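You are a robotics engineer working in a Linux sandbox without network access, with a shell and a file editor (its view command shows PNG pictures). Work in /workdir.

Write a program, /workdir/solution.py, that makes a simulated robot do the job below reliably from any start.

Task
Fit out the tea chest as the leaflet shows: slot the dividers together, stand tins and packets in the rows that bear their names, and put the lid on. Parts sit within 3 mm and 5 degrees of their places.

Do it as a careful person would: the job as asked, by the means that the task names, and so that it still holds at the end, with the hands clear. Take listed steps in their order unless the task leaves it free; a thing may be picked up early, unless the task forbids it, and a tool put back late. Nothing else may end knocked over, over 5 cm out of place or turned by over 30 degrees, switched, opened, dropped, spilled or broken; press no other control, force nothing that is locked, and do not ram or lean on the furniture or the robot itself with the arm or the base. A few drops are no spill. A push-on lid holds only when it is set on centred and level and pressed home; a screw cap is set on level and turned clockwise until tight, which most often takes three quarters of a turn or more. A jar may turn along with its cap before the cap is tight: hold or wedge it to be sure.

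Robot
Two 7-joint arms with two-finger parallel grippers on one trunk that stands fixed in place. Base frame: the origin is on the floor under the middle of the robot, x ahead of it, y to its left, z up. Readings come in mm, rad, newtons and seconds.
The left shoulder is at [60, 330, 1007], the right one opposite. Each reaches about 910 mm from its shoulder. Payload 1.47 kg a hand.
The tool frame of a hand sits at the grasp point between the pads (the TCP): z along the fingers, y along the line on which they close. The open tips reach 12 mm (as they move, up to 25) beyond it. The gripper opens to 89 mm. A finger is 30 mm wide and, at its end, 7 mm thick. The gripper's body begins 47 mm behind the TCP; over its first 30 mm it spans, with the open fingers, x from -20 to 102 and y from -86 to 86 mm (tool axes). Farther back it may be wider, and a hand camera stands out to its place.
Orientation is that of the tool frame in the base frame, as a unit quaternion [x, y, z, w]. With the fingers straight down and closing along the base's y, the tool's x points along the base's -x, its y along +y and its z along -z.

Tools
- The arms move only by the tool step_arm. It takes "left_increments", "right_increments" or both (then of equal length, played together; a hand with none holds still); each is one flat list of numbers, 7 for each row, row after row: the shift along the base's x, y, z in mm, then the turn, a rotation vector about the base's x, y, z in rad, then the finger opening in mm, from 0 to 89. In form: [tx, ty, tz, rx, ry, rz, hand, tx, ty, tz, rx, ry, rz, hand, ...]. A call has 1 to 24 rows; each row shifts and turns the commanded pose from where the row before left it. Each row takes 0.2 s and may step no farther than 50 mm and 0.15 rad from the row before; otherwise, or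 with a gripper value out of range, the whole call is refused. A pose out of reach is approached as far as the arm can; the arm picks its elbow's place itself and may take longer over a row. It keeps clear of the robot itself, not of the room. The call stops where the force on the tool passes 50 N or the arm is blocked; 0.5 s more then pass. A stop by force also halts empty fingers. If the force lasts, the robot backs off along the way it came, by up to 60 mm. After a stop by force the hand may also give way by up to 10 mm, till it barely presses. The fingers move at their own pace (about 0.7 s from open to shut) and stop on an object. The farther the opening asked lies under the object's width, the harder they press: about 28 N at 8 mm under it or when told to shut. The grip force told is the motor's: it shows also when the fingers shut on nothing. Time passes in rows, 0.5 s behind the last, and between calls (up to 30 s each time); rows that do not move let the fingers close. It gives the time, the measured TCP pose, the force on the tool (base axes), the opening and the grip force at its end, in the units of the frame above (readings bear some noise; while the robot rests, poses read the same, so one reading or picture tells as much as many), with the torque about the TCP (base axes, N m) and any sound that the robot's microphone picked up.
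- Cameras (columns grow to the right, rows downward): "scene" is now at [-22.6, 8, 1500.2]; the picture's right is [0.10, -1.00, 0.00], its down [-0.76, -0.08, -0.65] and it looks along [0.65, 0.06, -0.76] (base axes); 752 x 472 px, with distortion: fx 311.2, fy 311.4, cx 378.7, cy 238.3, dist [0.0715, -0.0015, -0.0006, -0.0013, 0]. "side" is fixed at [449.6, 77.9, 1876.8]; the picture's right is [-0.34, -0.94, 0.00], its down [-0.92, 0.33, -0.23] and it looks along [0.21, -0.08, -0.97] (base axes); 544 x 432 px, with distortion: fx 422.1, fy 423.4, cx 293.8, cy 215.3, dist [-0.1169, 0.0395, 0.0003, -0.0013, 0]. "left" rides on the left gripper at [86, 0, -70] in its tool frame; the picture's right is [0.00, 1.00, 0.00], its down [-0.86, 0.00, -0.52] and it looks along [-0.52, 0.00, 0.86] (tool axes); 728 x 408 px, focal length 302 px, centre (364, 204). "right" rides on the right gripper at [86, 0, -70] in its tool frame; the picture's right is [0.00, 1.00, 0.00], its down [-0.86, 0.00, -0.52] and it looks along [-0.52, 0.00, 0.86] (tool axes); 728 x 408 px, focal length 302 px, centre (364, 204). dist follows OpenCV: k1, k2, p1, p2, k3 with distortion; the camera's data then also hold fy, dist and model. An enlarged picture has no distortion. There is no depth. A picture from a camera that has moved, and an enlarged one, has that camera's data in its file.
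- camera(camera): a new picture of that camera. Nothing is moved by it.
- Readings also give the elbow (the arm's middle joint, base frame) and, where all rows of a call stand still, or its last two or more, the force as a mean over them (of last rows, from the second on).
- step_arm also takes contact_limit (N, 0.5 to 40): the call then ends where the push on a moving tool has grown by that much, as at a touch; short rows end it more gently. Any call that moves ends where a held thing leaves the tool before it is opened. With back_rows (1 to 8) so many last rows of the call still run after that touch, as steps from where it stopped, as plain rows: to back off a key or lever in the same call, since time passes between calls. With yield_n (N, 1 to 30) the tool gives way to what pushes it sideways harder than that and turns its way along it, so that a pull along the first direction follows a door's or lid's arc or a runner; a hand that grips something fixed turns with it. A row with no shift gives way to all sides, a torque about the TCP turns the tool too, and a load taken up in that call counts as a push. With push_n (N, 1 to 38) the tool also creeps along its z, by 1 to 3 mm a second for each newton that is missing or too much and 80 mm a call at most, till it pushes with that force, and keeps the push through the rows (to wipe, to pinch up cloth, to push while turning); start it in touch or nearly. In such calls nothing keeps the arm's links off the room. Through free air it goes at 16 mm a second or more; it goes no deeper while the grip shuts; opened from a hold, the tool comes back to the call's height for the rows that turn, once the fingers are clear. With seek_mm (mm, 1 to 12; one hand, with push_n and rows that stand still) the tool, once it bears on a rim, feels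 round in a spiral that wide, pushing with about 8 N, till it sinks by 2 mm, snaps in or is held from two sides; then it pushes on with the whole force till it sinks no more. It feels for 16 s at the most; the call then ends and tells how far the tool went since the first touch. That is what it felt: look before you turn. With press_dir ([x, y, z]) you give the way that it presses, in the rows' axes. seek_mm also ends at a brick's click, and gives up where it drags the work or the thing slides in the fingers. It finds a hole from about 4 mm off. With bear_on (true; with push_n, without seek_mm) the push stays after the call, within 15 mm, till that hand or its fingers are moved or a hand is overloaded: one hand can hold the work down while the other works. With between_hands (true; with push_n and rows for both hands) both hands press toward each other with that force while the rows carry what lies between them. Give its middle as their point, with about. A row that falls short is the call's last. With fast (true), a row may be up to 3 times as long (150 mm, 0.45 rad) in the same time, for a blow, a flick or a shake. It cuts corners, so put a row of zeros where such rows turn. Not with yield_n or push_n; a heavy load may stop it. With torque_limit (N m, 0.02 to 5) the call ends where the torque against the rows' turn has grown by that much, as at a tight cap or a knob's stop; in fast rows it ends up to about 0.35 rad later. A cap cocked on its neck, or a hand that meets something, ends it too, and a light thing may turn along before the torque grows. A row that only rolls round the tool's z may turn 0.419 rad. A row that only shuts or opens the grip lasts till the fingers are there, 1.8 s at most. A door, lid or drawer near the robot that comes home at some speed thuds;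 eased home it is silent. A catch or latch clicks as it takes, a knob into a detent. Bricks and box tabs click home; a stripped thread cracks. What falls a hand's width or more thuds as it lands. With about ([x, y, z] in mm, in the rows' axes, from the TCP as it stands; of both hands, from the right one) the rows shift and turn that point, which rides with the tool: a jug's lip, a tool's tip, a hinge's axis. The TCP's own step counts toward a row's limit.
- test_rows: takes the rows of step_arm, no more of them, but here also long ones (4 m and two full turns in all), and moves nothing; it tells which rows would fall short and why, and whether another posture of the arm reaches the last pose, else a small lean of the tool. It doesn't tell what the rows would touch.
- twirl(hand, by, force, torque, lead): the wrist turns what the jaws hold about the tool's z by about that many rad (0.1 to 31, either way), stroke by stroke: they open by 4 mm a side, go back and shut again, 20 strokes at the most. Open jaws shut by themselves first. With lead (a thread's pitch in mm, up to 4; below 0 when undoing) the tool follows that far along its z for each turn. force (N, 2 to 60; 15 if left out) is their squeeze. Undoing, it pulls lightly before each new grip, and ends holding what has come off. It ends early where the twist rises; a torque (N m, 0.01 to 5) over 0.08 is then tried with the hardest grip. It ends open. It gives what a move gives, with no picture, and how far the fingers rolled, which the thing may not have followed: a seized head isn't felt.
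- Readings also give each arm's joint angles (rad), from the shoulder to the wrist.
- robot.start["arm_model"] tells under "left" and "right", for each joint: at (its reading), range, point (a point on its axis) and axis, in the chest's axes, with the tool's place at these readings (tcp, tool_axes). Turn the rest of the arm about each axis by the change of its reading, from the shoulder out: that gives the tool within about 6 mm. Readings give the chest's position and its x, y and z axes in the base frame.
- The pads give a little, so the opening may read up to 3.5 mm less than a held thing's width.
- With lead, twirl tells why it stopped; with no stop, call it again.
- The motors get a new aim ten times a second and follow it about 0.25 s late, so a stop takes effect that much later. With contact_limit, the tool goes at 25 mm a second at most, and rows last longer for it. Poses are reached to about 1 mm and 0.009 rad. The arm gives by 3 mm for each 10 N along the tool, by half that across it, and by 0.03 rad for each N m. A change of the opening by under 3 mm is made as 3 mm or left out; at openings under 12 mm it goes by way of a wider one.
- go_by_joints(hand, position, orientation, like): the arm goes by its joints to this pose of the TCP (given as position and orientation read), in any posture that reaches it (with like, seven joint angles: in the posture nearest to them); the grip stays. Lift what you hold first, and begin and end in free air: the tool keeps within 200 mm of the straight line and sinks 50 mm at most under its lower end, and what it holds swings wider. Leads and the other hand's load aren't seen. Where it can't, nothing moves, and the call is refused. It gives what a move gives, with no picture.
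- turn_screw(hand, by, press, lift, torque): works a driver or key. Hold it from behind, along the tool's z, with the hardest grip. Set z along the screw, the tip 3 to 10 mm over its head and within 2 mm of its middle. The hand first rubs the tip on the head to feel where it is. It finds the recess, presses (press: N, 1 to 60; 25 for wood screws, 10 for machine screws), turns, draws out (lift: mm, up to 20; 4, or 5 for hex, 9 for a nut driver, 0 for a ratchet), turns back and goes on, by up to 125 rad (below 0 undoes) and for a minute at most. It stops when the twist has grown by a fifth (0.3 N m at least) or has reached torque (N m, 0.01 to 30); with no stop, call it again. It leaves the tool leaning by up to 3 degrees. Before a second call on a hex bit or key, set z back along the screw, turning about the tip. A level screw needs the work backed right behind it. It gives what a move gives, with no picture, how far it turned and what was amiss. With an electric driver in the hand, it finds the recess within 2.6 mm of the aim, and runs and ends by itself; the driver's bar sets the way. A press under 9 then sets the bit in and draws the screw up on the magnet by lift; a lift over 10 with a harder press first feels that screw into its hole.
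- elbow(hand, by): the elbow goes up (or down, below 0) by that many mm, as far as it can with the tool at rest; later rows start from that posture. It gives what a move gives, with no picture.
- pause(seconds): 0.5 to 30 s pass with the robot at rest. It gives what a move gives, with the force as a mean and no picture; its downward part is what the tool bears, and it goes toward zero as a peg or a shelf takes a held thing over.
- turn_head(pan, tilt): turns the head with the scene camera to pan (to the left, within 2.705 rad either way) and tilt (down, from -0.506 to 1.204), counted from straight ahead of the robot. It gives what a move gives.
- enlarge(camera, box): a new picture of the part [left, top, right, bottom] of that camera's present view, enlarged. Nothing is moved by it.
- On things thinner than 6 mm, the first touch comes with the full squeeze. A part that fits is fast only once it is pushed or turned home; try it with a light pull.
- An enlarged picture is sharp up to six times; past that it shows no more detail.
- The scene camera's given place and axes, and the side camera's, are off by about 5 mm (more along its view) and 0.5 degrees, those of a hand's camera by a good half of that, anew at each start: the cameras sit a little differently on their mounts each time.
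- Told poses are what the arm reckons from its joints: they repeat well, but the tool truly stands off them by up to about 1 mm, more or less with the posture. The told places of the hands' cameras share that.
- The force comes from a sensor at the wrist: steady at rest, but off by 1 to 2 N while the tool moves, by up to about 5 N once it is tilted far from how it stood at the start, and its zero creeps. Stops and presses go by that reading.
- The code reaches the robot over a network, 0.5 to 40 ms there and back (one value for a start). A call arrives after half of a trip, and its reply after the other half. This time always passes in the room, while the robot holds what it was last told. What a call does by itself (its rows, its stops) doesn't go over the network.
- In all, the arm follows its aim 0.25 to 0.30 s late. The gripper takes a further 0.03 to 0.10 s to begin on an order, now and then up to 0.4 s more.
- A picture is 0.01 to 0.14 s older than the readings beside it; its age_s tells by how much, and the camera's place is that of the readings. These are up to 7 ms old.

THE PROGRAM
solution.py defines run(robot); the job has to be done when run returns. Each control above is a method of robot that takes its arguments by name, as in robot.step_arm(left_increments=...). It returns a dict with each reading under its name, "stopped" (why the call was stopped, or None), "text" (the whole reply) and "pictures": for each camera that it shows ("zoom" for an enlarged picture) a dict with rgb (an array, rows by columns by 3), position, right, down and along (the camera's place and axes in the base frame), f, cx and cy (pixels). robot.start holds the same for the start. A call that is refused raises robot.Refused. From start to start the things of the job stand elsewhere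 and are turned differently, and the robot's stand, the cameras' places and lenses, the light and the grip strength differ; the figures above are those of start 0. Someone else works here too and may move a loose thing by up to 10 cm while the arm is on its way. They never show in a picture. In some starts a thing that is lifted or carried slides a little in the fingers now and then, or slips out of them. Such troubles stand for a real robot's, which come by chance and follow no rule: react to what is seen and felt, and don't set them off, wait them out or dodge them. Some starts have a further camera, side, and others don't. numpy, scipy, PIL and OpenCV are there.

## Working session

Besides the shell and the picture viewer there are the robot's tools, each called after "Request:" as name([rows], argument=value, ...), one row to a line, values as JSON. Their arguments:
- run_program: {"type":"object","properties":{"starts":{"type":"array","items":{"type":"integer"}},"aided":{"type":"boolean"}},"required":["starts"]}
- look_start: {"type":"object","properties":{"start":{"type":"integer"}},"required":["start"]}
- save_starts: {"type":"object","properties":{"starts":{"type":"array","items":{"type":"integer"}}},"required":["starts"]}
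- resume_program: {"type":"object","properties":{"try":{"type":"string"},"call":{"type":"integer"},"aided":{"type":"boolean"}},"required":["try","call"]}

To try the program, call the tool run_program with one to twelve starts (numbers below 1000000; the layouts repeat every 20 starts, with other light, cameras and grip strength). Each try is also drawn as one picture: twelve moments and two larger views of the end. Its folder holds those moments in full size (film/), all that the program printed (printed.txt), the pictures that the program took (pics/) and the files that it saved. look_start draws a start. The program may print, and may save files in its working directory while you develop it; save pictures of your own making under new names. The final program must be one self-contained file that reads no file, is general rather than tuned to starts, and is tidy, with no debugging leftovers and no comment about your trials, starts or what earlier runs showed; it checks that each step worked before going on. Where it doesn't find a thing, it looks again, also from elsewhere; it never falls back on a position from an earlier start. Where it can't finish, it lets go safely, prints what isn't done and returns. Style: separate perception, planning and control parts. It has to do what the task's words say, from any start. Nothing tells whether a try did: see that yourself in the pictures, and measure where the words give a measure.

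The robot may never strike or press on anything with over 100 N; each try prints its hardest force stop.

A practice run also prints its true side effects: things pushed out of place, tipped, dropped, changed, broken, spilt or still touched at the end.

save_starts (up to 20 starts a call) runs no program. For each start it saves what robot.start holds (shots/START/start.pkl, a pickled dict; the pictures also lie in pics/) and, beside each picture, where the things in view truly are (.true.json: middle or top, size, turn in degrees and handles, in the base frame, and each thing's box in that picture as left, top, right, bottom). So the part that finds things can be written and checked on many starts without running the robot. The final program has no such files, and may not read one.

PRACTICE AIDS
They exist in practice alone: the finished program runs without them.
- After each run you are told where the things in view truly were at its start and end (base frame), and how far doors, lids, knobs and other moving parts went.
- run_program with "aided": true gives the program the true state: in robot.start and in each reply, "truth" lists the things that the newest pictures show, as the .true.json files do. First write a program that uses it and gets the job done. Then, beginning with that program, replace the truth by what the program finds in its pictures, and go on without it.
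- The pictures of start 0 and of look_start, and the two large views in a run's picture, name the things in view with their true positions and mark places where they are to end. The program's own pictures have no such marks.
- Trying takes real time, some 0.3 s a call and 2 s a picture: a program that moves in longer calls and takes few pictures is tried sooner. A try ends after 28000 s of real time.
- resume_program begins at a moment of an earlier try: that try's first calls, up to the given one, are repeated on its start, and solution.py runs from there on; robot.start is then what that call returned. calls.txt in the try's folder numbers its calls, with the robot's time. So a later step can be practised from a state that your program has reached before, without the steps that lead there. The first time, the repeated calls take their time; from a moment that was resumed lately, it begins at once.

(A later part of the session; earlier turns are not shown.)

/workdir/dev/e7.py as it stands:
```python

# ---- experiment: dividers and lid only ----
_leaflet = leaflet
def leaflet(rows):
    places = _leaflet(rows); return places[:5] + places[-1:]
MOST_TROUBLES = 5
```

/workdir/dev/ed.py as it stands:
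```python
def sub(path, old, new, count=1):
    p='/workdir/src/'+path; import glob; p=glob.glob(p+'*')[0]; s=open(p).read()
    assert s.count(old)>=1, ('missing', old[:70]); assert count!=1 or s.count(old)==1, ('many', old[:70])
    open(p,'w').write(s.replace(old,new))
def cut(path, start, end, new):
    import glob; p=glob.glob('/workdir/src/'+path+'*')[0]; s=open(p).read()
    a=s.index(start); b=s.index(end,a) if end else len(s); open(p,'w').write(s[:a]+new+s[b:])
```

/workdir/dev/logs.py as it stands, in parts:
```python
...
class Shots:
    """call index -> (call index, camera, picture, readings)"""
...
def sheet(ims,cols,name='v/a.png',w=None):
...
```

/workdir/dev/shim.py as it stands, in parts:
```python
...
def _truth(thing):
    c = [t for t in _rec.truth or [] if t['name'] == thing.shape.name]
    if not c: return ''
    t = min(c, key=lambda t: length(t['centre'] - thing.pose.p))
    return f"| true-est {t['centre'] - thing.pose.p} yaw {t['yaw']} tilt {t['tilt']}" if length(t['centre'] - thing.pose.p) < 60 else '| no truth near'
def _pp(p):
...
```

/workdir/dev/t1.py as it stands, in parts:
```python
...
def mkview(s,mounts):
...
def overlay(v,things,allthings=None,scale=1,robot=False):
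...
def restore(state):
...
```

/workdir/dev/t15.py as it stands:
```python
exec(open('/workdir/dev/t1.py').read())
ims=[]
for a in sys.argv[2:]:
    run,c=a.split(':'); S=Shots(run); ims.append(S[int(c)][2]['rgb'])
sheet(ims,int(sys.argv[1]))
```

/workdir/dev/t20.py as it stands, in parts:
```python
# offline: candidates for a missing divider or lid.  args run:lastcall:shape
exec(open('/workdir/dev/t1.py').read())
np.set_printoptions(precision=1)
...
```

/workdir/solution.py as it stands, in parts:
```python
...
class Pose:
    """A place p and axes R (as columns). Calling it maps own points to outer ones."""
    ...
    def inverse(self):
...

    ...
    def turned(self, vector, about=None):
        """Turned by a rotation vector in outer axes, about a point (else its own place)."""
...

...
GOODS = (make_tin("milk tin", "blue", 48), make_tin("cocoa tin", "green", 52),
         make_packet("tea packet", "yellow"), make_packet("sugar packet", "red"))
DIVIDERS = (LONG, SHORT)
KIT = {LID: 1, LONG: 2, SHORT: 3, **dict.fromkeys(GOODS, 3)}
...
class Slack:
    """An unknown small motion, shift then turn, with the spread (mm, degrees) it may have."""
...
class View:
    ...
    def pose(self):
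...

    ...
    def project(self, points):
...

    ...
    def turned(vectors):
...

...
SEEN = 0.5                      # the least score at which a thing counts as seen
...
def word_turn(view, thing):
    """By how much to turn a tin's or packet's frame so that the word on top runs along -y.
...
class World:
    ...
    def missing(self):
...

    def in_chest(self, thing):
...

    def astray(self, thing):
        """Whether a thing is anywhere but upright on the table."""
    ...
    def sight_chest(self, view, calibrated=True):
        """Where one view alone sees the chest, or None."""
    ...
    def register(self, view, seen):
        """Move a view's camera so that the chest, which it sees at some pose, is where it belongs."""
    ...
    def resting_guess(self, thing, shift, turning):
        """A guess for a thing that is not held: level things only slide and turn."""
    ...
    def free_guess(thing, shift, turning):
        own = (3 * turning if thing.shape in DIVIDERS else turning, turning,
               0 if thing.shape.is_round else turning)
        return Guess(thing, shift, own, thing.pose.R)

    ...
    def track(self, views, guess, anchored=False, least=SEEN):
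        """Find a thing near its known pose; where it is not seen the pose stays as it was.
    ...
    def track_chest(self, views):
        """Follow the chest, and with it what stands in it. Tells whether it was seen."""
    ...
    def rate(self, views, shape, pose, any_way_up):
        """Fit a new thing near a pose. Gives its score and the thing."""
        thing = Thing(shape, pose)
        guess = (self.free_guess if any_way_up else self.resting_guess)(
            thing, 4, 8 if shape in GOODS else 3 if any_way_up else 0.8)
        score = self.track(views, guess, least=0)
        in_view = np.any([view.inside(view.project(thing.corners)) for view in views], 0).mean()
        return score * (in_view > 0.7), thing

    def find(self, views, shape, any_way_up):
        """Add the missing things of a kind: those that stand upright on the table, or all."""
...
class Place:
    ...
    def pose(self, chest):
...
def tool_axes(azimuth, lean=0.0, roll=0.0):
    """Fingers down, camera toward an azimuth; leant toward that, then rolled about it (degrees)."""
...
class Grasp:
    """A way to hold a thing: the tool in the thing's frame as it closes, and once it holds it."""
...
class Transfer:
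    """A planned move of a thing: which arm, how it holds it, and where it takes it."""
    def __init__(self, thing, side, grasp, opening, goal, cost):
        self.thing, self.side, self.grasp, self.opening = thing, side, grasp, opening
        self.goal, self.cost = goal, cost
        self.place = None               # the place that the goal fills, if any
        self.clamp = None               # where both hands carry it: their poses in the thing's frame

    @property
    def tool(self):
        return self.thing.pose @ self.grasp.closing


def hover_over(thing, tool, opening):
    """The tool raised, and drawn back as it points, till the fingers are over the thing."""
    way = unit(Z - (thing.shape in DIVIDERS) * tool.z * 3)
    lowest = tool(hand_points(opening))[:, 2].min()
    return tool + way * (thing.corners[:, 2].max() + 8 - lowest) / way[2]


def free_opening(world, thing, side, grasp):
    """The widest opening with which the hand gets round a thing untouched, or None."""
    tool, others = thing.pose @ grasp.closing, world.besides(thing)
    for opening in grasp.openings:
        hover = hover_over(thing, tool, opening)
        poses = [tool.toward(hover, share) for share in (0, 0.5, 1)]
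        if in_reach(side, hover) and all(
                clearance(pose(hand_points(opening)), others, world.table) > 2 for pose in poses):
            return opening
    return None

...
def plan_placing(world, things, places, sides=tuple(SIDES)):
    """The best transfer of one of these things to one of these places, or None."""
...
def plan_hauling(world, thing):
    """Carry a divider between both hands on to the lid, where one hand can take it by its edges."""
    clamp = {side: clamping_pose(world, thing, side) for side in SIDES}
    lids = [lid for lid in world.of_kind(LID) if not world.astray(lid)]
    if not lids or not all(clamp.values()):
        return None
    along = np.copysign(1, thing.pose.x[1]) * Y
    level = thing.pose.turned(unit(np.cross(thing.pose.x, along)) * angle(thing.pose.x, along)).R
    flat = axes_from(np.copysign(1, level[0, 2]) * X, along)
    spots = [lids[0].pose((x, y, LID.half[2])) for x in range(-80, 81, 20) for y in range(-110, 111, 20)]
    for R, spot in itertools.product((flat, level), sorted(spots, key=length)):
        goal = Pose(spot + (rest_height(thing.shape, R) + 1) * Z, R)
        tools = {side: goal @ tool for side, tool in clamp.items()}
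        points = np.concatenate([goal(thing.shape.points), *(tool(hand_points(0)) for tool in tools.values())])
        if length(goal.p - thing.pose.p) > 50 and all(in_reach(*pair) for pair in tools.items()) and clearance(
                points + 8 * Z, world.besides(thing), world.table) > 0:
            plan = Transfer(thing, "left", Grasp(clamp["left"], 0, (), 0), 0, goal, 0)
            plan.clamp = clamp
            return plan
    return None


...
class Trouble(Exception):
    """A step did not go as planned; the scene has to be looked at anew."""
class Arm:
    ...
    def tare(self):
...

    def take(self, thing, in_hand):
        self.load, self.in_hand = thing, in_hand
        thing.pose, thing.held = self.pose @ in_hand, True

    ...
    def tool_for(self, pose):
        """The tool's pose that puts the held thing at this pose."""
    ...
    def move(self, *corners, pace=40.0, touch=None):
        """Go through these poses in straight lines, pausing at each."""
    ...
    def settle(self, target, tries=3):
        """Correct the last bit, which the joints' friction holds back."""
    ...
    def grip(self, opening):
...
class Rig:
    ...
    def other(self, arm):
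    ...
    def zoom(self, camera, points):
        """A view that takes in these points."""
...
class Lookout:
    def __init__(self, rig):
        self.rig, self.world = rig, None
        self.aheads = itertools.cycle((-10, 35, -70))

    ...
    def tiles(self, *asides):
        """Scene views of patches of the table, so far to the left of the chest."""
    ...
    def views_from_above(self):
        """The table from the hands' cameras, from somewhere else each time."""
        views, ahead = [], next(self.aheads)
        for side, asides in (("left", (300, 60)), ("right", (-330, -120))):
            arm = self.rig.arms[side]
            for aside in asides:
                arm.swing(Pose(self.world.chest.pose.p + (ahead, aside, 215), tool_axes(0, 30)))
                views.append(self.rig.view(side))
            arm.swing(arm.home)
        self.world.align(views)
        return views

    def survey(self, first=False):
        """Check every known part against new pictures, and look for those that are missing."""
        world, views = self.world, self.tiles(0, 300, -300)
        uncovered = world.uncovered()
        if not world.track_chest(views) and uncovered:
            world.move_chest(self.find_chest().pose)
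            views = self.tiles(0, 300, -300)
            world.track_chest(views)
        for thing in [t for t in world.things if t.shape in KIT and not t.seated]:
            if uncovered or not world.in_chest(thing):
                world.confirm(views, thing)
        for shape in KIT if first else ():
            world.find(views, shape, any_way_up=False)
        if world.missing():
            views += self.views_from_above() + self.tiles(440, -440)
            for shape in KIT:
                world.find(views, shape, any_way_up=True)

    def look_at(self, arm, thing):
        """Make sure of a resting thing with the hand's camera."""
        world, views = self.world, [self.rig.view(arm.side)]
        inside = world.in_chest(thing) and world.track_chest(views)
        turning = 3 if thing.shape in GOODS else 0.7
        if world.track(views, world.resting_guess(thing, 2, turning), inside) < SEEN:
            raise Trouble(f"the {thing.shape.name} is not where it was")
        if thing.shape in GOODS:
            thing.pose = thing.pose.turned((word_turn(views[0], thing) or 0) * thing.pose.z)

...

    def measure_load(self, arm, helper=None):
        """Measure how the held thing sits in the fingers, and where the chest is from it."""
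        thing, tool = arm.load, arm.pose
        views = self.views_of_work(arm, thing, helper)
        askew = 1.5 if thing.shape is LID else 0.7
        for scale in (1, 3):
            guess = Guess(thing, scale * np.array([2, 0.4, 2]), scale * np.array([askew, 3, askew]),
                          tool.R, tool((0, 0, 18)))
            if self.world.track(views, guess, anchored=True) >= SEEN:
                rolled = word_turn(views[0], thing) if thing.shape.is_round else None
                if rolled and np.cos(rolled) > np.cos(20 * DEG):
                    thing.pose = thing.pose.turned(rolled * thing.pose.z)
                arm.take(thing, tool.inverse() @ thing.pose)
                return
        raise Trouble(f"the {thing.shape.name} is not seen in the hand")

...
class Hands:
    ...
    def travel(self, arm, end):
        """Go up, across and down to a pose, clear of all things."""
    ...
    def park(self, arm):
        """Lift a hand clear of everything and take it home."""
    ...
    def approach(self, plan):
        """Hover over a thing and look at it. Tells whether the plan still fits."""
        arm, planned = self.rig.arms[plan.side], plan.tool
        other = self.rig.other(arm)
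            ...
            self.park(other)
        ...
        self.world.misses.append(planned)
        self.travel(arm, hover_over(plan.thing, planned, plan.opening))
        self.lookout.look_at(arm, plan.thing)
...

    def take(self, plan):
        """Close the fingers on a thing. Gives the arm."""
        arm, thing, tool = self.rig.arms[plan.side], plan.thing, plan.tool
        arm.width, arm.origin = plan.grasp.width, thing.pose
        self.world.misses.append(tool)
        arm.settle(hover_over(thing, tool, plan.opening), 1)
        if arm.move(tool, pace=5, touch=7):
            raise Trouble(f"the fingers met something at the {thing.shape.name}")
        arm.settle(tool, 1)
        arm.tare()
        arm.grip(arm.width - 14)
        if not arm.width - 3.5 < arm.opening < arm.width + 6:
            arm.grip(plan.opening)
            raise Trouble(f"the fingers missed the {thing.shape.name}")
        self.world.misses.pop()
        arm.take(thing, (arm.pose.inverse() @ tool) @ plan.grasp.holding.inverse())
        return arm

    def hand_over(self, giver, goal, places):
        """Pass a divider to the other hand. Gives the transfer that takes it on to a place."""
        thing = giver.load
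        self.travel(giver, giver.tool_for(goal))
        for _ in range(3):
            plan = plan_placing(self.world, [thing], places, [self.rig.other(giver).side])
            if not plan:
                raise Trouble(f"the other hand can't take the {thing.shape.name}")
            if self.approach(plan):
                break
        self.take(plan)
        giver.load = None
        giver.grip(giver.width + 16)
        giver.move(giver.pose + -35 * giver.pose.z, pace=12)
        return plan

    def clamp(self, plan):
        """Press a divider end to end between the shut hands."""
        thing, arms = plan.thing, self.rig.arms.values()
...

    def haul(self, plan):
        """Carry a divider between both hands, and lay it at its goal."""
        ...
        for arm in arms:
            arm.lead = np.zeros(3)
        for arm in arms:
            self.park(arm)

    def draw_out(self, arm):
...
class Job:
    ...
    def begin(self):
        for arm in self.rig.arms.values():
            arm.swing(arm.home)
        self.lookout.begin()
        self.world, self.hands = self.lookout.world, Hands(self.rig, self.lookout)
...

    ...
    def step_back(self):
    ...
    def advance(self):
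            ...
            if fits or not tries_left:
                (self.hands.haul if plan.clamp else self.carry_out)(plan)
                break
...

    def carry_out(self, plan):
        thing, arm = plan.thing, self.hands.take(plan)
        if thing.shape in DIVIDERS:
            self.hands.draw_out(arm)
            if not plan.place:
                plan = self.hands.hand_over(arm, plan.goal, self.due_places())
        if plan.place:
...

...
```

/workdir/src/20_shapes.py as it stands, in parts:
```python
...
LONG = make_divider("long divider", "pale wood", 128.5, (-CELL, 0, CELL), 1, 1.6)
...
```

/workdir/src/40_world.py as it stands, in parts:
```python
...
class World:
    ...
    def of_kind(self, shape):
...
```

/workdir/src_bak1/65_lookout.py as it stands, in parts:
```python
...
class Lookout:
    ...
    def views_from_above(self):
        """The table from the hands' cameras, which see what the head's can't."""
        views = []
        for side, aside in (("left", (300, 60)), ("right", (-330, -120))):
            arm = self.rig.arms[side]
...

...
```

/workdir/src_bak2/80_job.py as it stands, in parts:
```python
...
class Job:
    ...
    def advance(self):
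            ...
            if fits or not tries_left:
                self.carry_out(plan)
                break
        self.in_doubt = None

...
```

View /workdir/v/a.png

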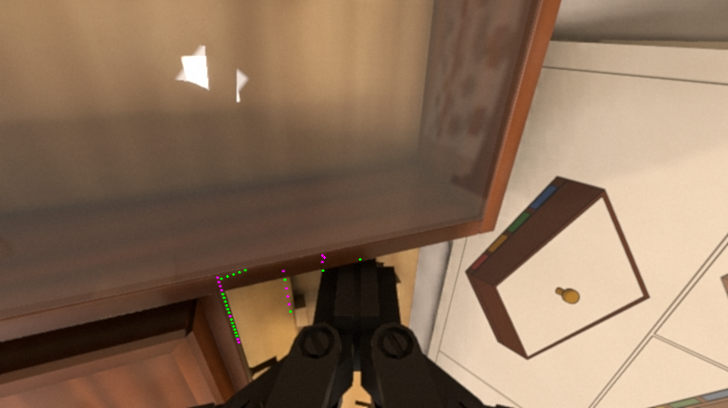

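```bash
cd /workdir; cat > /tmp/e.py <<'E'
import sys; sys.path.insert(0,'/workdir/dev')
from ed import *
sub('50','''        self.clamp = None               # where both hands carry it: their poses in the thing's frame
''','')
sub('50','''        return self.thing.pose @ self.grasp.closing

''','''        return self.thing.pose @ self.grasp.closing

    @property
    def vantage(self):
        """From where the hand looks at the thing before it is taken."""
        return hover_over(self.thing, self.tool, self.opening)


class Haul(Transfer):
    """A move of a divider between both shut hands. The clamp gives their poses in its frame."""

    def __init__(self, thing, clamp, goal):
        super().__init__(thing, "left", Grasp(clamp["left"], 0, (), 0), 60, goal, 0)
        self.clamp = clamp

    @property
    def vantage(self):
        return Pose(self.thing.pose.p + (-80, 0, 110), tool_axes(0, 35))

''')
sub('50','''            plan = Transfer(thing, "left", Grasp(clamp["left"], 0, (), 0), 0, goal, 0)
            plan.clamp = clamp
            return plan
''','''            return Haul(thing, clamp, goal)
''')
sub('70','self.travel(arm, hover_over(plan.thing, planned, plan.opening))','self.travel(arm, plan.vantage)')
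sub('80','if plan.clamp else','if isinstance(plan, Haul) else')
E
python3 /tmp/e.py;  ./rs 016_start120 93; cat dev/e7.py >> solution.py; sed -i 's/places\[:5\] + places\[-1:\]/places[:2]/' solution.py
cat > tr <<'E'
#!/bin/bash
# tr RUN from to : notes without the routine tracks of a survey
/workdir/nt $1 $2 $3 | grep -vE "track (milk|cocoa|tea|sugar|lid|short|chest).* n[39] " | cut -c1-${4:-175}
E
chmod +x tr
```

```text
2324 solution.py
```

Request:
resume_program(try="016_start120", call=93, aided=true)

```text
start 120: the program ran to its end; ended at 1107 s after 646 calls; force stops 0; side effects: none; picture: runs/020_start120/film.png
truly, at the start (base frame, mm): milk tin middle [769.0, -160.0, 752.0], turned -90.0 degrees; milk tin middle [684.0, -312.0, 752.0], turned -90.0 degrees; milk tin middle [599.0, -160.0, 752.0], turned -90.0 degrees; cocoa tin middle [769.0, -236.0, 754.0], turned -90.0 degrees; cocoa tin middle [684.0, -388.0, 754.0], turned -90.0 degrees; cocoa tin middle [599.0, -236.0, 754.0], turned -90.0 degrees; tea packet middle [769.0, -312.0, 753.0], turned -90.0 degrees; tea packet middle [684.0, -160.0, 753.0], turned -90.0 degrees; tea packet middle [599.0, -312.0, 753.0], turned -90.0 degrees; sugar packet middle [769.0, -388.0, 753.0], turned -90.0 degrees; sugar packet middle [684.0, -236.0, 753.0], turned -90.0 degrees; sugar packet middle [599.0, -388.0, 753.0], turned -90.0 degrees; long divider middle [819.0, 40.0, 742.0], turned -90.0 degrees; long divider middle [859.0, 40.0, 742.0], turned -90.0 degrees; short divider middle [558.0, 345.0, 742.0], turned -90.0 degrees; short divider middle [594.0, 345.0, 742.0], turned -90.0 degrees
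truly, at the end (base frame, mm): milk tin middle [769.0, -160.0, 752.0], turned -90.0 degrees; milk tin middle [684.0, -312.0, 752.0], turned -90.0 degrees; milk tin middle [599.0, -160.0, 752.0], turned -90.0 degrees; cocoa tin middle [769.0, -236.0, 754.0], turned -90.0 degrees; cocoa tin middle [684.0, -388.0, 754.0], turned -90.0 degrees; cocoa tin middle [599.0, -236.0, 754.0], turned -90.0 degrees; tea packet middle [769.0, -312.0, 753.0], turned -90.0 degrees; tea packet middle [684.0, -160.0, 753.0], turned -90.0 degrees; tea packet middle [599.0, -312.0, 753.0], turned -90.0 degrees; sugar packet middle [769.0, -388.0, 753.0], turned -90.0 degrees; sugar packet middle [684.0, -236.0, 753.0], turned -90.0 degrees; sugar packet middle [599.0, -388.0, 753.0], turned -90.0 degrees; long divider middle [636.0, 40.0, 750.0], turned 90.0 degrees; long divider middle [702.0, 39.0, 750.0], turned -90.0 degrees; short divider middle [558.0, 345.0, 742.0], turned -90.0 degrees; short divider middle [594.0, 345.0, 742.0], turned -90.0 degrees
Looking again: the fingers missed the long divider.
Looking again: the long divider slipped out of the fingers.
Looking again: the long divider does not go in.
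Looking again: the long divider does not go in.
Looking again: the long divider is not where it was let go.
Looking again: the fingers met something at the long divider.
The tea chest is fitted out.
calls 647 pics 97 cpu 442 sim 1107.3
```

```bash
cd /workdir; grep -E "PLAN|TROUBLE|FOUND|FILLED|enter|push_home|approach|put_down" runs/020_start120/notes.txt | sed 's/true-est//; s/  */ /g; s/\[ /[/g' | cut -c1-185
```

```text
[2] PLAN long divider [841.5 40.3 737.7] yaw -89.9 up [67.2 0.1] Z 0.39 left cost 0 w 0 op 60 toolz [32.6 0. -94.6] -> rescue [688.7 242. 786.8] yaw -90.0 up [67.2 0. ] Z 0.39 cpu 13
[4] approach True
[34] PLAN long divider [688.7 242. 786.8] yaw -90.0 up [67.2 0. ] Z 0.39 left cost -25 w 28.0 op 38 toolz [38.8 0. -92.2] -> rescue [598.8 40.1 863.1] yaw 180.0 up [0. -45.] cpu 15
[36] approach False
[36] PLAN long divider [686.1 242.6 782.5] yaw -91.3 up [67.1 -1.8] Z 0.39 left cost -25 w 28.0 op 44 toolz [38.9 1.3 -92.1] -> rescue [598.8 40.1 863.1] yaw 180.0 up [0. -45.] cpu 16
[38] approach False
[38] PLAN long divider [686.5 241.2 779.7] yaw -91.2 up [66.6 -1.8] Z 0.40 left cost -25 w 28.0 op 44 toolz [39.6 1.8 -91.8] -> rescue [598.8 40.1 863.1] yaw 180.0 up [0. -45.] cpu 17
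[40] approach True
[50] approach False
[52] approach True
[57] TROUBLE the fingers missed the long divider
[58] TROUBLE the long divider slipped out of the fingers
[77] PLAN long divider [794. 44.6 734. ] yaw 90.1 up [-76.6 -0.1] Z 0.23 left cost 0 w 0 op 60 toolz [22.4 10.5 -96.9] -> rescue [688.7 242. 781.6] yaw 90.0 up [-90. -0.] Z -0.00 cpu 59
[79] approach True
[111] PLAN long divider [688.7 242. 781.6] yaw 90.0 up [-90. -0.] Z -0.00 left cost -27 w 28.0 op 44 toolz [0. 0. -100.] -> rescue [598.7 40.1 863.1] yaw 180.0 up [0. -45.] cpu 60
[113] approach True
[123] approach True
[147] enter True
[165] push_home False
[183] enter True
[201] push_home False
[220] enter True
[239] push_home False
[256] enter True
[274] push_home False
[275] TROUBLE the long divider does not go in
[281] put_down None
[298] FOUND long divider [638.3 40.7 771. ] yaw -89.9 up [8.5 0. ] | [-0.3 -0.7 0. ] yaw 90.0 tilt 10
[298] PLAN long divider [638.3 40.7 771. ] yaw -89.9 up [8.5 0. ] left cost 3 w 6.0 op 22 toolz [-14.3 -25.9 -95.5] -> place [635.6 40.3 750. ] yaw -89.9 up [0. 0.] cpu 118
[300] approach True
[334] enter True
[352] push_home False
[375] enter True
[393] push_home False
[414] enter True
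[432] push_home False
[454] enter True
[471] push_home False
[472] TROUBLE the long divider does not go in
[476] put_down None
[495] FOUND long divider [637.9 39.7 771. ] yaw 90.1 up [7.7 0. ] | [0.1 -0.7 -0. ] yaw 90.0 tilt 10
[495] FOUND long divider [597.8 29.5 760.4] yaw 7.3 up [7.3 -82.6] Z 0.01 | [0.2 -0.5 0.6] yaw -173.0 tilt 91
[495] PLAN long divider [597.8 29.5 760.4] yaw 7.3 up [7.3 -82.6] Z 0.01 left cost -27 w 28.0 op 44 toolz [-16.3 -3. -98.6] -> rescue [598.1 40.1 863.1] yaw 0.0 up [0. -45.] cpu 196
[497] approach True
[507] approach True
[531] enter True
[544] push_home True
[549] TROUBLE the long divider is not where it was let go
[568] FOUND long divider [657.9 159.2 765.1] yaw -67.4 up [67.4 22.6] Z 0.01 | [0.1 -0.2 -0.1] yaw 113.0 tilt 91
[568] FOUND long divider [702. 39.7 749.9] yaw -89.8 up [-2.2 0. ] | [0. -0.7 0.1] yaw -90.0 tilt 0
[568] FOUND short divider [629.7 368. 741.8] yaw -90.2 up [-1.4 -0. ] | [-35.7 -23. 0.2] yaw -90.0 tilt 0
[568] PLAN long divider [657.9 159.2 765.1] yaw -67.4 up [67.4 22.6] Z 0.01 left cost -25 w 28.0 op 44 toolz [1.8 -2. -100. ] -> rescue [598.4 40. 863. ] yaw 180.0 up [0. -45.] cpu 340
[570] approach True
[572] TROUBLE the fingers met something at the long divider
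[589] FOUND lid [767.5 371.3 728.1] yaw 174.9 up [0. 0.] 
[589] FOUND long divider [657.8 159.2 765.5] yaw -67.3 up [67.3 22.6] Z -0.02 | [0.2 -0.2 -0.5] yaw 113.0 tilt 91
[589] FOUND short divider [629.7 368. 741.8] yaw 89.9 up [-1.6 -0.1] | [-35.7 -23. 0.2] yaw -90.0 tilt 0
[589] PLAN long divider [657.8 159.2 765.5] yaw -67.3 up [67.3 22.6] Z -0.02 left cost -24 w 28.0 op 44 toolz [-1.2 -3.1 -99.9] -> rescue [598.3 39.9 863.1] yaw 180.0 up [0. -45.] cpu 4
[591] approach True
[602] approach True
[626] enter True
[637] push_home True
[642] FILLED long divider misfit 0.33
```

View /workdir/runs/020_start120/film.png

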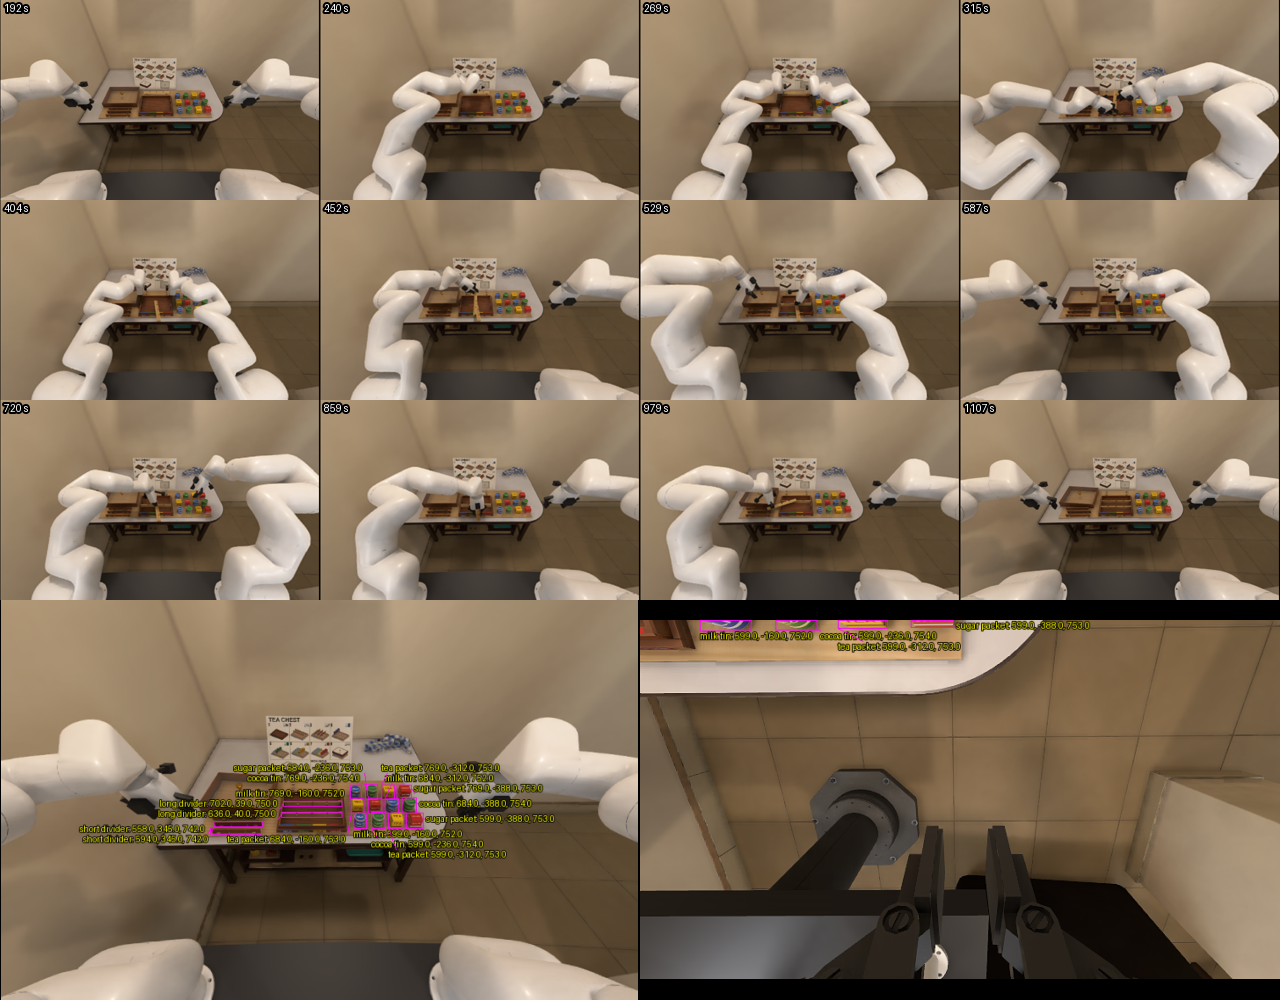

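```bash
cd /workdir; ./tr 020 26 59 200 | cut -c1-200; echo; ./tr 020 60 77 | grep -E "track long|FOUND|missing"
```

```text
[26] r t269 n1 [0. 1.2 0. ] -> [837.8 -103.5 755.5] F [-1.1 -6.9 2.2] op 0.0 
[31] l t281 n5 [-44.8 -4.4 101.2] -> [637.6 387.4 908.4] F [-0.1 0.1 -0.1] op 0.0 
[33] r t285 n5 [-37.3 -25.2 101.4] -> [646.6 66.5 907.7] F [0.1 -0.1 -0.2] op 0.0 
[34] PLAN long divider [688.7 242. 786.8] yaw -90.0 up [67.2 0. ] Z 0.39 left cost -25 w 28.0 op 38 toolz [38.8 0. -92.2] -> rescue [598.8 40.1 863.1] yaw 180.0 up [0. -45.] cpu 15
[35] l t294 n15 [242.4 -263. -165.2] -> [671.9 157.9 835. ] F [0. 0.3 0.1] op 38.0 
[36] track long d n1 0.66 [686.1 242.6 782.5] yaw -91.3 up [67.1 -1.8] Z 0.39 d [-0.6 2.9 -4.1] [0.1 1.8 0.7] | [0.9 -0.6 -1.5] yaw -92.0 tilt 90
[36] approach False
[36] PLAN long divider [686.1 242.6 782.5] yaw -91.3 up [67.1 -1.8] Z 0.39 left cost -25 w 28.0 op 44 toolz [38.9 1.3 -92.1] -> rescue [598.8 40.1 863.1] yaw 180.0 up [0. -45.] cpu 16
[37] l t296 n3 [-6.6 -25.8 -0. ] -> [665.1 130.7 834.6] F [-0.1 -0.2 -0.1] op 44.0 
[38] track long d n1 0.67 [686.5 241.2 779.7] yaw -91.2 up [66.6 -1.8] Z 0.40 d [1.5 2.7 -0.6] [0.4 0. 0.3] | [0.5 0.8 1.3] yaw -92.0 tilt 90
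[38] approach False
[38] PLAN long divider [686.5 241.2 779.7] yaw -91.2 up [66.6 -1.8] Z 0.40 left cost -25 w 28.0 op 44 toolz [39.6 1.8 -91.8] -> rescue [598.8 40.1 863.1] yaw 180.0 up [0. -45.] cpu 17
[39] l t298 n3 [-0. -0.3 -1.4] -> [665.6 131.6 833.6] F [0.2 0.3 -0.2] op 44.0 
[40] track long d n1 0.64 [687. 241.4 777.9] yaw -91.0 up [66.4 -1.5] Z 0.40 d [-0.1 1.8 -0.2] [0.3 -0.3 -0.1] | [-0. 0.6 3.1] yaw -92.0 tilt 90
[40] approach True
[41] l t300 n1 [0.4 -1. -2.5] -> [665.3 129.8 831.4] F [0. 0.1 0.2] op 44.0 
[42] l t302 n10 [15.5 1.4 -46.4] -> [681. 131.6 785. ] F [0.2 0. 0.1] op 44.0 
[43] l t303 n1 [0. 0. 0.] -> [681. 131.7 785.2] F [0. 0.1 0.1] op 27.2 
[44] l t304 n3 [0. 0. 4.] -> [680.9 131.9 788.8] F [-0.2 0. -0.5] op 27.2 [687. 241.6 781.4] yaw -91.0 up [66.4 -1.5] Z 0.40 | [-1. 0.4 3.6] yaw -92.0 tilt 90
[45] l t305 n3 [0. 0. 4.] -> [680.9 131.7 792.5] F [-0.2 0. -0.3] op 27.2 [687. 241.4 785.1] yaw -91.0 up [66.4 -1.5] Z 0.40 | [-1. 0.6 2.9] yaw -92.0 tilt 90
[46] l t307 n3 [0. 0. 4.] -> [681. 131.7 796.9] F [-0.4 0. -0.4] op 27.2 [687.1 241.4 789.5] yaw -91.0 up [66.4 -1.5] Z 0.40 | [-1.1 0.6 3.5] yaw -92.0 tilt 90
[47] l t308 n3 [0. 0. 4.] -> [681. 130.9 800.8] F [-0.3 0.2 -0.4] op 27.2 [687.1 240.6 793.4] yaw -91.0 up [66.4 -1.5] Z 0.40 | [-1.1 1.4 3.6] yaw -92.0 tilt 90
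[48] l t312 n16 [-191.8 -84.1 69.8] -> [488.2 48. 871.1] F [-0.2 0.5 -0.5] op 27.2 [597.8 41.2 863.2] yaw -179.6 up [0.3 -44.8] | [1.2 1.8 2.8] yaw 179.0 tilt 69
[49] r t315 n13 [152.8 419.8 -84.5] -> [582.8 0.3 915.7] F [-0.1 -0.3 -0.2] op 22.0 
[50] track long d n1 0.59 [597.5 41.2 859.6] yaw 179.4 up [0.3 -46.3] Z 0.69 d [0.3 2.5 -2.6] [-1.5 -0.1 -1.4] | [1.5 1.8 5.4] yaw 179.0 tilt 69
[50] approach False
[51] r t317 n3 [-0.8 -3. -1.6] -> [582.1 -2.6 914.3] F [-0.1 0.1 -0.1] op 22.0 
[52] track long d n1 0.63 [597.2 42.7 858.5] yaw 179.4 up [0.4 -45.3] d [0.3 -0.2 -1.9] [1. -0.1 -0.1] | [1.8 0.3 6.5] yaw 179.0 tilt 69
[52] approach True
[53] r t318 n1 [-0.1 2.3 -0.7] -> [582.6 -0.8 913.4] F [0.2 0. -0.2] op 22.0 
[54] r t320 n10 [8.4 25.1 -36.5] -> [589.5 24.5 877.7] F [0.1 -0.1 -0.1] op 22.0 
[55] r t321 n1 [1.5 -0.2 -0.8] -> [591.8 24.8 876.4] F [-0.1 0.3 0. ] op 22.0 
[56] r t322 n1 [0. 0. 0.] -> [591.8 25.3 877.5] F [1.2 2. 2.3] op 12.8 
[57] r t323 n1 [0. 0. 0.] -> [591.5 24.3 876.3] F [0.3 -0.3 -0.1] op 21.6 
[57] TROUBLE the fingers missed the long divider
[58] TROUBLE the long divider slipped out of the fingers
[59] l t326 n4 [-25.2 16.6 60.3] -> [463.5 64.7 907.8] F [-0.1 0.1 0.1] op 14.0 

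[77] track long d n9 0.75 [599.3 29.1 760.4] yaw 7.7 up [7.8 -82.2] Z 0.01 d [0.2 0.3 0.1] [-0.4 -0.1 -0.5] | [-0.3 -0.1 0.6] yaw -172.0 tilt 91
[77] track long d n9 0.61 [599.5 29.3 760.3] yaw 7.7 up [-7.9 82.1] Z -0.01 d [1.7 0.4 0.1] [-0.7 0.2 0.2] | [-0.5 -0.3 0.7] yaw -172.0 tilt 91
[77] track long d n9 0.71 [534.7 20.4 771.3] yaw 7.7 up [7.8 -82.2] Z 0.01 d [0.5 -4. 0.5] [-0.4 0.2 2.3] | no truth near
[77] track long d n9 0.58 [534.9 20.5 771.2] yaw 7.7 up [-7.9 82.1] Z -0.01 d [0.8 4. -0.4] [-0.7 -0.2 -2.2] | no truth near
[77] track long d n9 0.41 [516.8 275.1 768.2] yaw 90.2 up [-51.8 -0.2] Z 0.62 d [1.5 0.1 -0.9] [-6.8 -0.4 0.2] | no truth near
[77] track long d n9 0.49 [519.3 274.4 767.5] yaw 90.2 up [42. 0.1] Z -0.74 d [-0.7 0.9 2.3] [9.9 -0.1 -0.1] | no truth near
[77] SURVEYED missing ['long divider'] cpu 57
```

```bash
cd /workdir; python3 - <<'E'
exec(open('/workdir/dev/t1.py').read())
S=Shots('020'); print([(i,S.at[i][0]) for i in S.at if i<78])
ims=[]
for i in (36,40,50,52):
    W,m=restore(S.log[i+1][2]['state']); v=mkview(S[i],m); ims.append(overlay(v,[W.of_kind(LONG)[1]],W.things))
sheet(ims,2)
E
```

```text
[(2, 'scene'), (4, 'left'), (36, 'left'), (38, 'left'), (40, 'left'), (50, 'right'), (52, 'right'), (63, 'scene'), (64, 'scene'), (65, 'scene'), (67, 'left'), (69, 'left'), (72, 'right'), (74, 'right'), (76, 'scene'), (77, 'scene')]
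```

View /workdir/v/a.png

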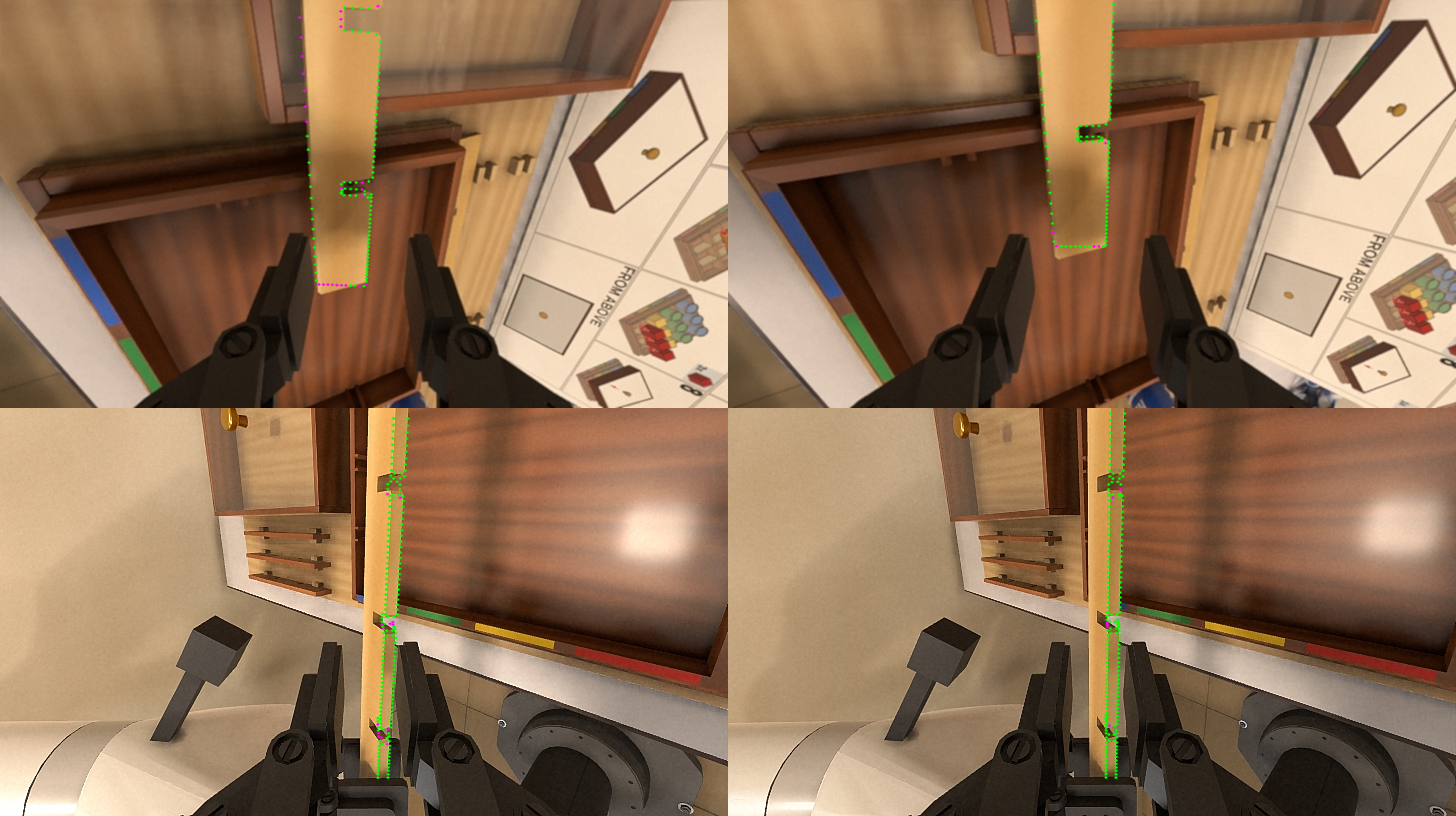

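```bash
cd /workdir; ./tr 020 496 516 160 | grep -v "n3 \[0. 0. 4" | cut -c1-150; ./tr 020 544 552 160; python3 - <<'E'
exec(open('/workdir/dev/t1.py').read())
S=Shots('020'); print([(i,S.at[i][0]) for i in S.at if 494<i<560])
E
```

```text
[496] l t859 n12 [90.1 -399.3 -181.4] -> [520.2 21.8 819.2] F [-0.1 0. 0.5] op 44.0 
[497] track chest n1 0.88 [668.1 40.5 728.4] yaw 0.0 up [0. 0.] d [-0.1 0.3 0.3] [0. 0. -0.1] 
[497] track long d n1 0.86 [598. 29.8 761.5] yaw 7.2 up [7.1 -82.8] Z -0.01 d [0.2 0.9 0.2] [1.1 0. -0.2] | [-0. -0.8 -0.5] yaw -173.0 tilt 91
[497] approach True
[498] l t861 n1 [0.9 -2.1 1.1] -> [520.7 18.2 820.5] F [-0.2 0. 0.6] op 44.0 
[499] l t863 n7 [-4. 1.2 -33.9] -> [516.8 20. 786.5] F [-0.5 0. 0.7] op 44.0 
[500] l t864 n1 [0. 0. 0.] -> [516.8 19.9 786.5] F [0.1 -0.2 0. ] op 28.0 
[505] l t871 n10 [-3.5 28.2 67.8] -> [513. 48.5 870. ] F [0.5 0. -0.6] op 28.0 [597.9 40.8 863.3] yaw 0.2 up [-0.1 -44.8] | [0.1 0.2 -1.3] yaw -180.0 
[506] r t876 n12 [141.3 419.1 -82.5] -> [571.4 -1.2 916.8] F [0.3 -0.3 0.2] op 22.0 
[507] track long d n1 0.54 [598.4 39.9 863. ] yaw -0.1 up [-0. -42.7] d [0.5 -0.9 0.4] [-2.1 0.1 -0.5] | [-0.4 1.1 -1. ] yaw -180.0 tilt 45
[507] approach True
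[508] r t877 n1 [1.3 2.4 0.3] -> [572.7 1.8 916.9] F [0.2 -0.4 0.3] op 22.0 
[509] r t880 n9 [15.2 21.5 -35.9] -> [587.6 23.1 881.3] F [0.3 -0.5 0.3] op 22.0 
[510] r t881 n1 [0. 0. 0.] -> [587.8 22.9 881.2] F [0.1 -0.4 0. ] op 6.4 
[511] l t882 n1 [0. 0. 0.] -> [513.2 48.6 870.2] F [0.3 0.1 -0.4] op 43.6 
[512] l t883 n3 [-0.2 24.8 24.7] -> [512.2 73.5 894.6] F [0.3 0. -0.5] op 43.6 
[513] l t887 n15 [125.9 257. 23.8] -> [638.2 330.4 918. ] F [0.5 -0.2 -0.5] op 88.0 
[514] r t891 n19 [113.5 6.9 -60. ] -> [701.6 30.5 823.2] F [0.5 -0.8 0.7] op 6.0 [701.4 41.2 798.3] yaw 90.2 up [-0.1 -0.2] | [0.6 -1.2 -1.3] yaw -90.
[515] track chest n1 0.82 [668.6 40.9 729.4] yaw 0.1 up [0. 0.] d [0.6 0.4 1.3] [0. -0. 0.1] 
[544] r t915 n1 [0. 0.2 -1.2] -> [701.7 29.2 776. ] F [-2.5 -1.6 8.1] op 6.0 [701.7 39.8 750.9] yaw 90.2 up [-0.2 -0. ] | [0.3 -0.8 -0.9] yaw -90.0 tilt 0
[544] push_home True
[545] r t917 n1 [0. 0. 0.] -> [701.6 29.1 775.8] F [0.1 0.2 0. ] op 20.0 
[546] r t918 n3 [1.2 -8.2 35.6] -> [701.3 20.4 805.8] F [-0.1 0.2 0. ] op 20.0 
[547] track chest n1 0.87 [668.7 40.1 728. ] yaw 0.2 up [0. 0.] d [0.1 -0.7 -0.1] [0. -0. 0.1] 
[549] track long d n3 0.46 [701.7 40.2 750. ] yaw 90.2 up [0. 0.] d [0. 0. 0.] [0. 0. 0.] | [0.3 -1.2 -0. ] yaw -90.0 tilt 0
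[549] TROUBLE the long divider is not where it was let go
[550] l t920 n1 [0. 0. 0.] -> [638.7 330.9 917.9] F [0.5 0.1 -0.4] op 88.0 
[552] r t924 n5 [-39.5 -21.6 102.3] -> [662.1 -1.2 908.6] F [0.1 0.2 0. ] op 20.0 
[(495, 'scene'), (497, 'left'), (507, 'right'), (515, 'right'), (516, 'scene'), (517, 'left'), (547, 'right'), (548, 'scene'), (549, 'left'), (554, 'scene'), (555, 'scene'), (556, 'scene'), (558, 'left')]
```

```bash
cd /workdir; python3 dev/t15.py 2 020:497 020:507 020:517 020:549
```

```text
(no output)
```

View /workdir/v/a.png

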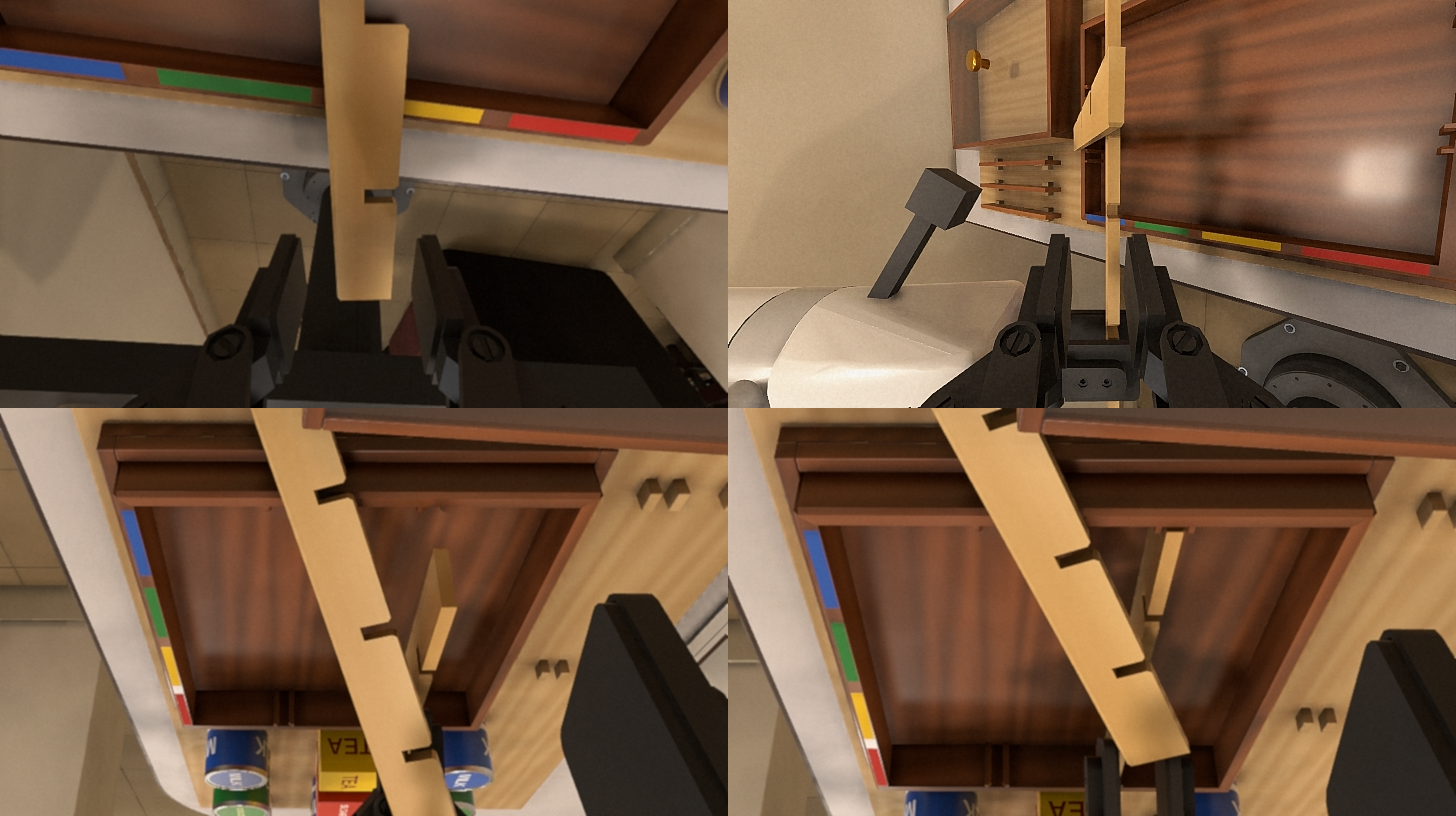

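```bash
cd /workdir; cat > /tmp/e.py <<'E'
import sys; sys.path.insert(0,'/workdir/dev')
from ed import *
sub('40','view.inside(view.project(thing.corners)) for view','view.inside(view.project(thing.pose(shape.points))) for view')
sub('40','own = (3 * turning if thing.shape in DIVIDERS else turning, turning,\n               0 if thing.shape.is_round else turning)',
 'own = (10 if thing.shape in DIVIDERS else turning, turning, 0 if thing.shape.is_round else turning)')
sub('65','itertools.cycle((-10, 35, -70))','itertools.cycle((10, -70, -50, 35, -20))')
sub('65','''        views, ahead = [], next(self.aheads)
''','''        views = []
''')
sub('65','(ahead, aside, 215)','(next(self.aheads), aside, 215)')
sub('65','''        if world.missing():
            views += self.views_from_above() + self.tiles(440, -440)
            for shape in KIT:
                world.find(views, shape, any_way_up=True)
''','''        for _ in range(2):
            if world.missing():
                more = views + self.views_from_above() + self.tiles(440, -440)
                for shape in KIT:
                    world.find(more, shape, any_way_up=True)
''')
cut('65','    def look_at(self','    def measure_load','''    def views_from_afar(self, thing, cameras):
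        """Views of a thing along with the chest, from those of these cameras that see the chest."""
        world, views = self.world, []
        for camera in cameras:
            view = self.rig.zoom(camera, np.concatenate([thing.corners, world.chest.corners]))
            sighted = world.sight_chest(view)
            if sighted:
                world.register(view, sighted)
                view.slack.sigma = Slack(1.2, 0.08).sigma
                views.append(view)
        return views

    def look_at(self, arm, thing):
        """Make sure of a thing with the hand's camera, and of a fallen divider from afar as well."""
        world, views = self.world, [self.rig.view(arm.side)]
        inside = world.in_chest(thing) and world.track_chest(views)
        if thing.shape in DIVIDERS and world.astray(thing):
            views += self.views_from_afar(thing, ["scene"])
        turning = 3 if thing.shape in GOODS else 0.7
        if world.track(views, world.resting_guess(thing, 2, turning), inside) < SEEN:
            raise Trouble(f"the {thing.shape.name} is not where it was")
        if thing.shape in GOODS:
            thing.pose = thing.pose.turned((word_turn(views[0], thing) or 0) * thing.pose.z)

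    def views_of_work(self, arm, thing, helper=None):
        """The thing and the chest from the hand, and for large things from afar as well."""
        views = [self.rig.view(arm.side)]
        seen = self.world.track_chest(views)
        views += self.views_from_afar(thing, ("scene", helper.side) if helper else ())
        if not seen and len(views) == 1:
            raise Trouble("the chest is not where it was")
        return views

''')
cut('70','    def take(self','    def clamp(self','''    def take(self, plan):
        """Close the fingers on a thing. Gives the arm."""
        arm, thing, tool = self.rig.arms[plan.side], plan.thing, plan.tool
        arm.width, arm.origin = plan.grasp.width, thing.pose
        arm.settle(plan.vantage, 1)
        if not arm.move(tool, pace=5, touch=7):
            arm.settle(tool, 1)
            arm.tare()
            arm.grip(arm.width - 14)
            if arm.width - 3.5 < arm.opening < arm.width + 6:
                arm.take(thing, (arm.pose.inverse() @ tool) @ plan.grasp.holding.inverse())
                return arm
            arm.grip(plan.opening)
        self.world.misses.append(tool)
        arm.move(plan.vantage, pace=12)
        raise Trouble(f"the fingers missed the {thing.shape.name}")

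    def hand_over(self, giver, goal, places):
        """Pass a divider to the other hand. Gives the transfer that takes it on to a place."""
        thing = giver.load
        self.lookout.look_at(giver, thing)
        giver.take(thing, giver.pose.inverse() @ thing.pose)
        self.travel(giver, giver.tool_for(goal))
        for _ in range(3):
            plan = plan_placing(self.world, [thing], places, [self.rig.other(giver).side])
            if not plan:
                raise Trouble(f"the other hand can't take the {thing.shape.name}")
            if self.approach(plan):
                break
        self.take(plan)
        giver.load = None
        giver.grip(giver.width + 16)
        giver.move(giver.pose + -35 * giver.pose.z, pace=12)
        return plan

''')
sub('70','''            arm.lead = np.zeros(3)
        for arm in arms:
            self.park(arm)
''','''            arm.lead = np.zeros(3)
''')
sub('80','''        for arm in self.rig.arms.values():
            if arm.load:
                origin''','''        for arm in sorted(self.rig.arms.values(), key=lambda arm: bool(arm.load)):
            if arm.load:
                origin''')
sub('80','''                (self.hands.haul if isinstance(plan, Haul) else self.carry_out)(plan)
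''','''                self.carry_out(plan)
''')
sub('80','''    def carry_out(self, plan):
''','''    def carry_out(self, plan):
        if isinstance(plan, Haul):
            self.hands.haul(plan)
            self.step_back()
            return
''')
E
python3 /tmp/e.py;  ./rs 016_start120 93; cat dev/e7.py >> solution.py; sed -i 's/places\[:5\] + places\[-1:\]/places[:2]/' solution.py
cat > sm <<'E'
#!/bin/bash
# sm RUN : the main events of a run
grep -E "PLAN|TROUBLE|DROPPED|FOUND|FILLED|False|put_down|missing \['" $(ls -d /workdir/runs/$1* | awk "{print length, \$0}" | sort -n | head -1 | cut -d" " -f2)/notes.txt | grep -v "on purpose" | sed 's/true-est//; s/  */ /g; s/\[ /[/g; s/ cpu [0-9]*//; s/\.[0-9]\([] ]\)/\1/g; s/\.\([] ]\)/\1/g; s/ divider//; s/ up \[[^]]*\]//g' | cut -c1-150
E
chmod +x sm
```

```text
2335 solution.py
```

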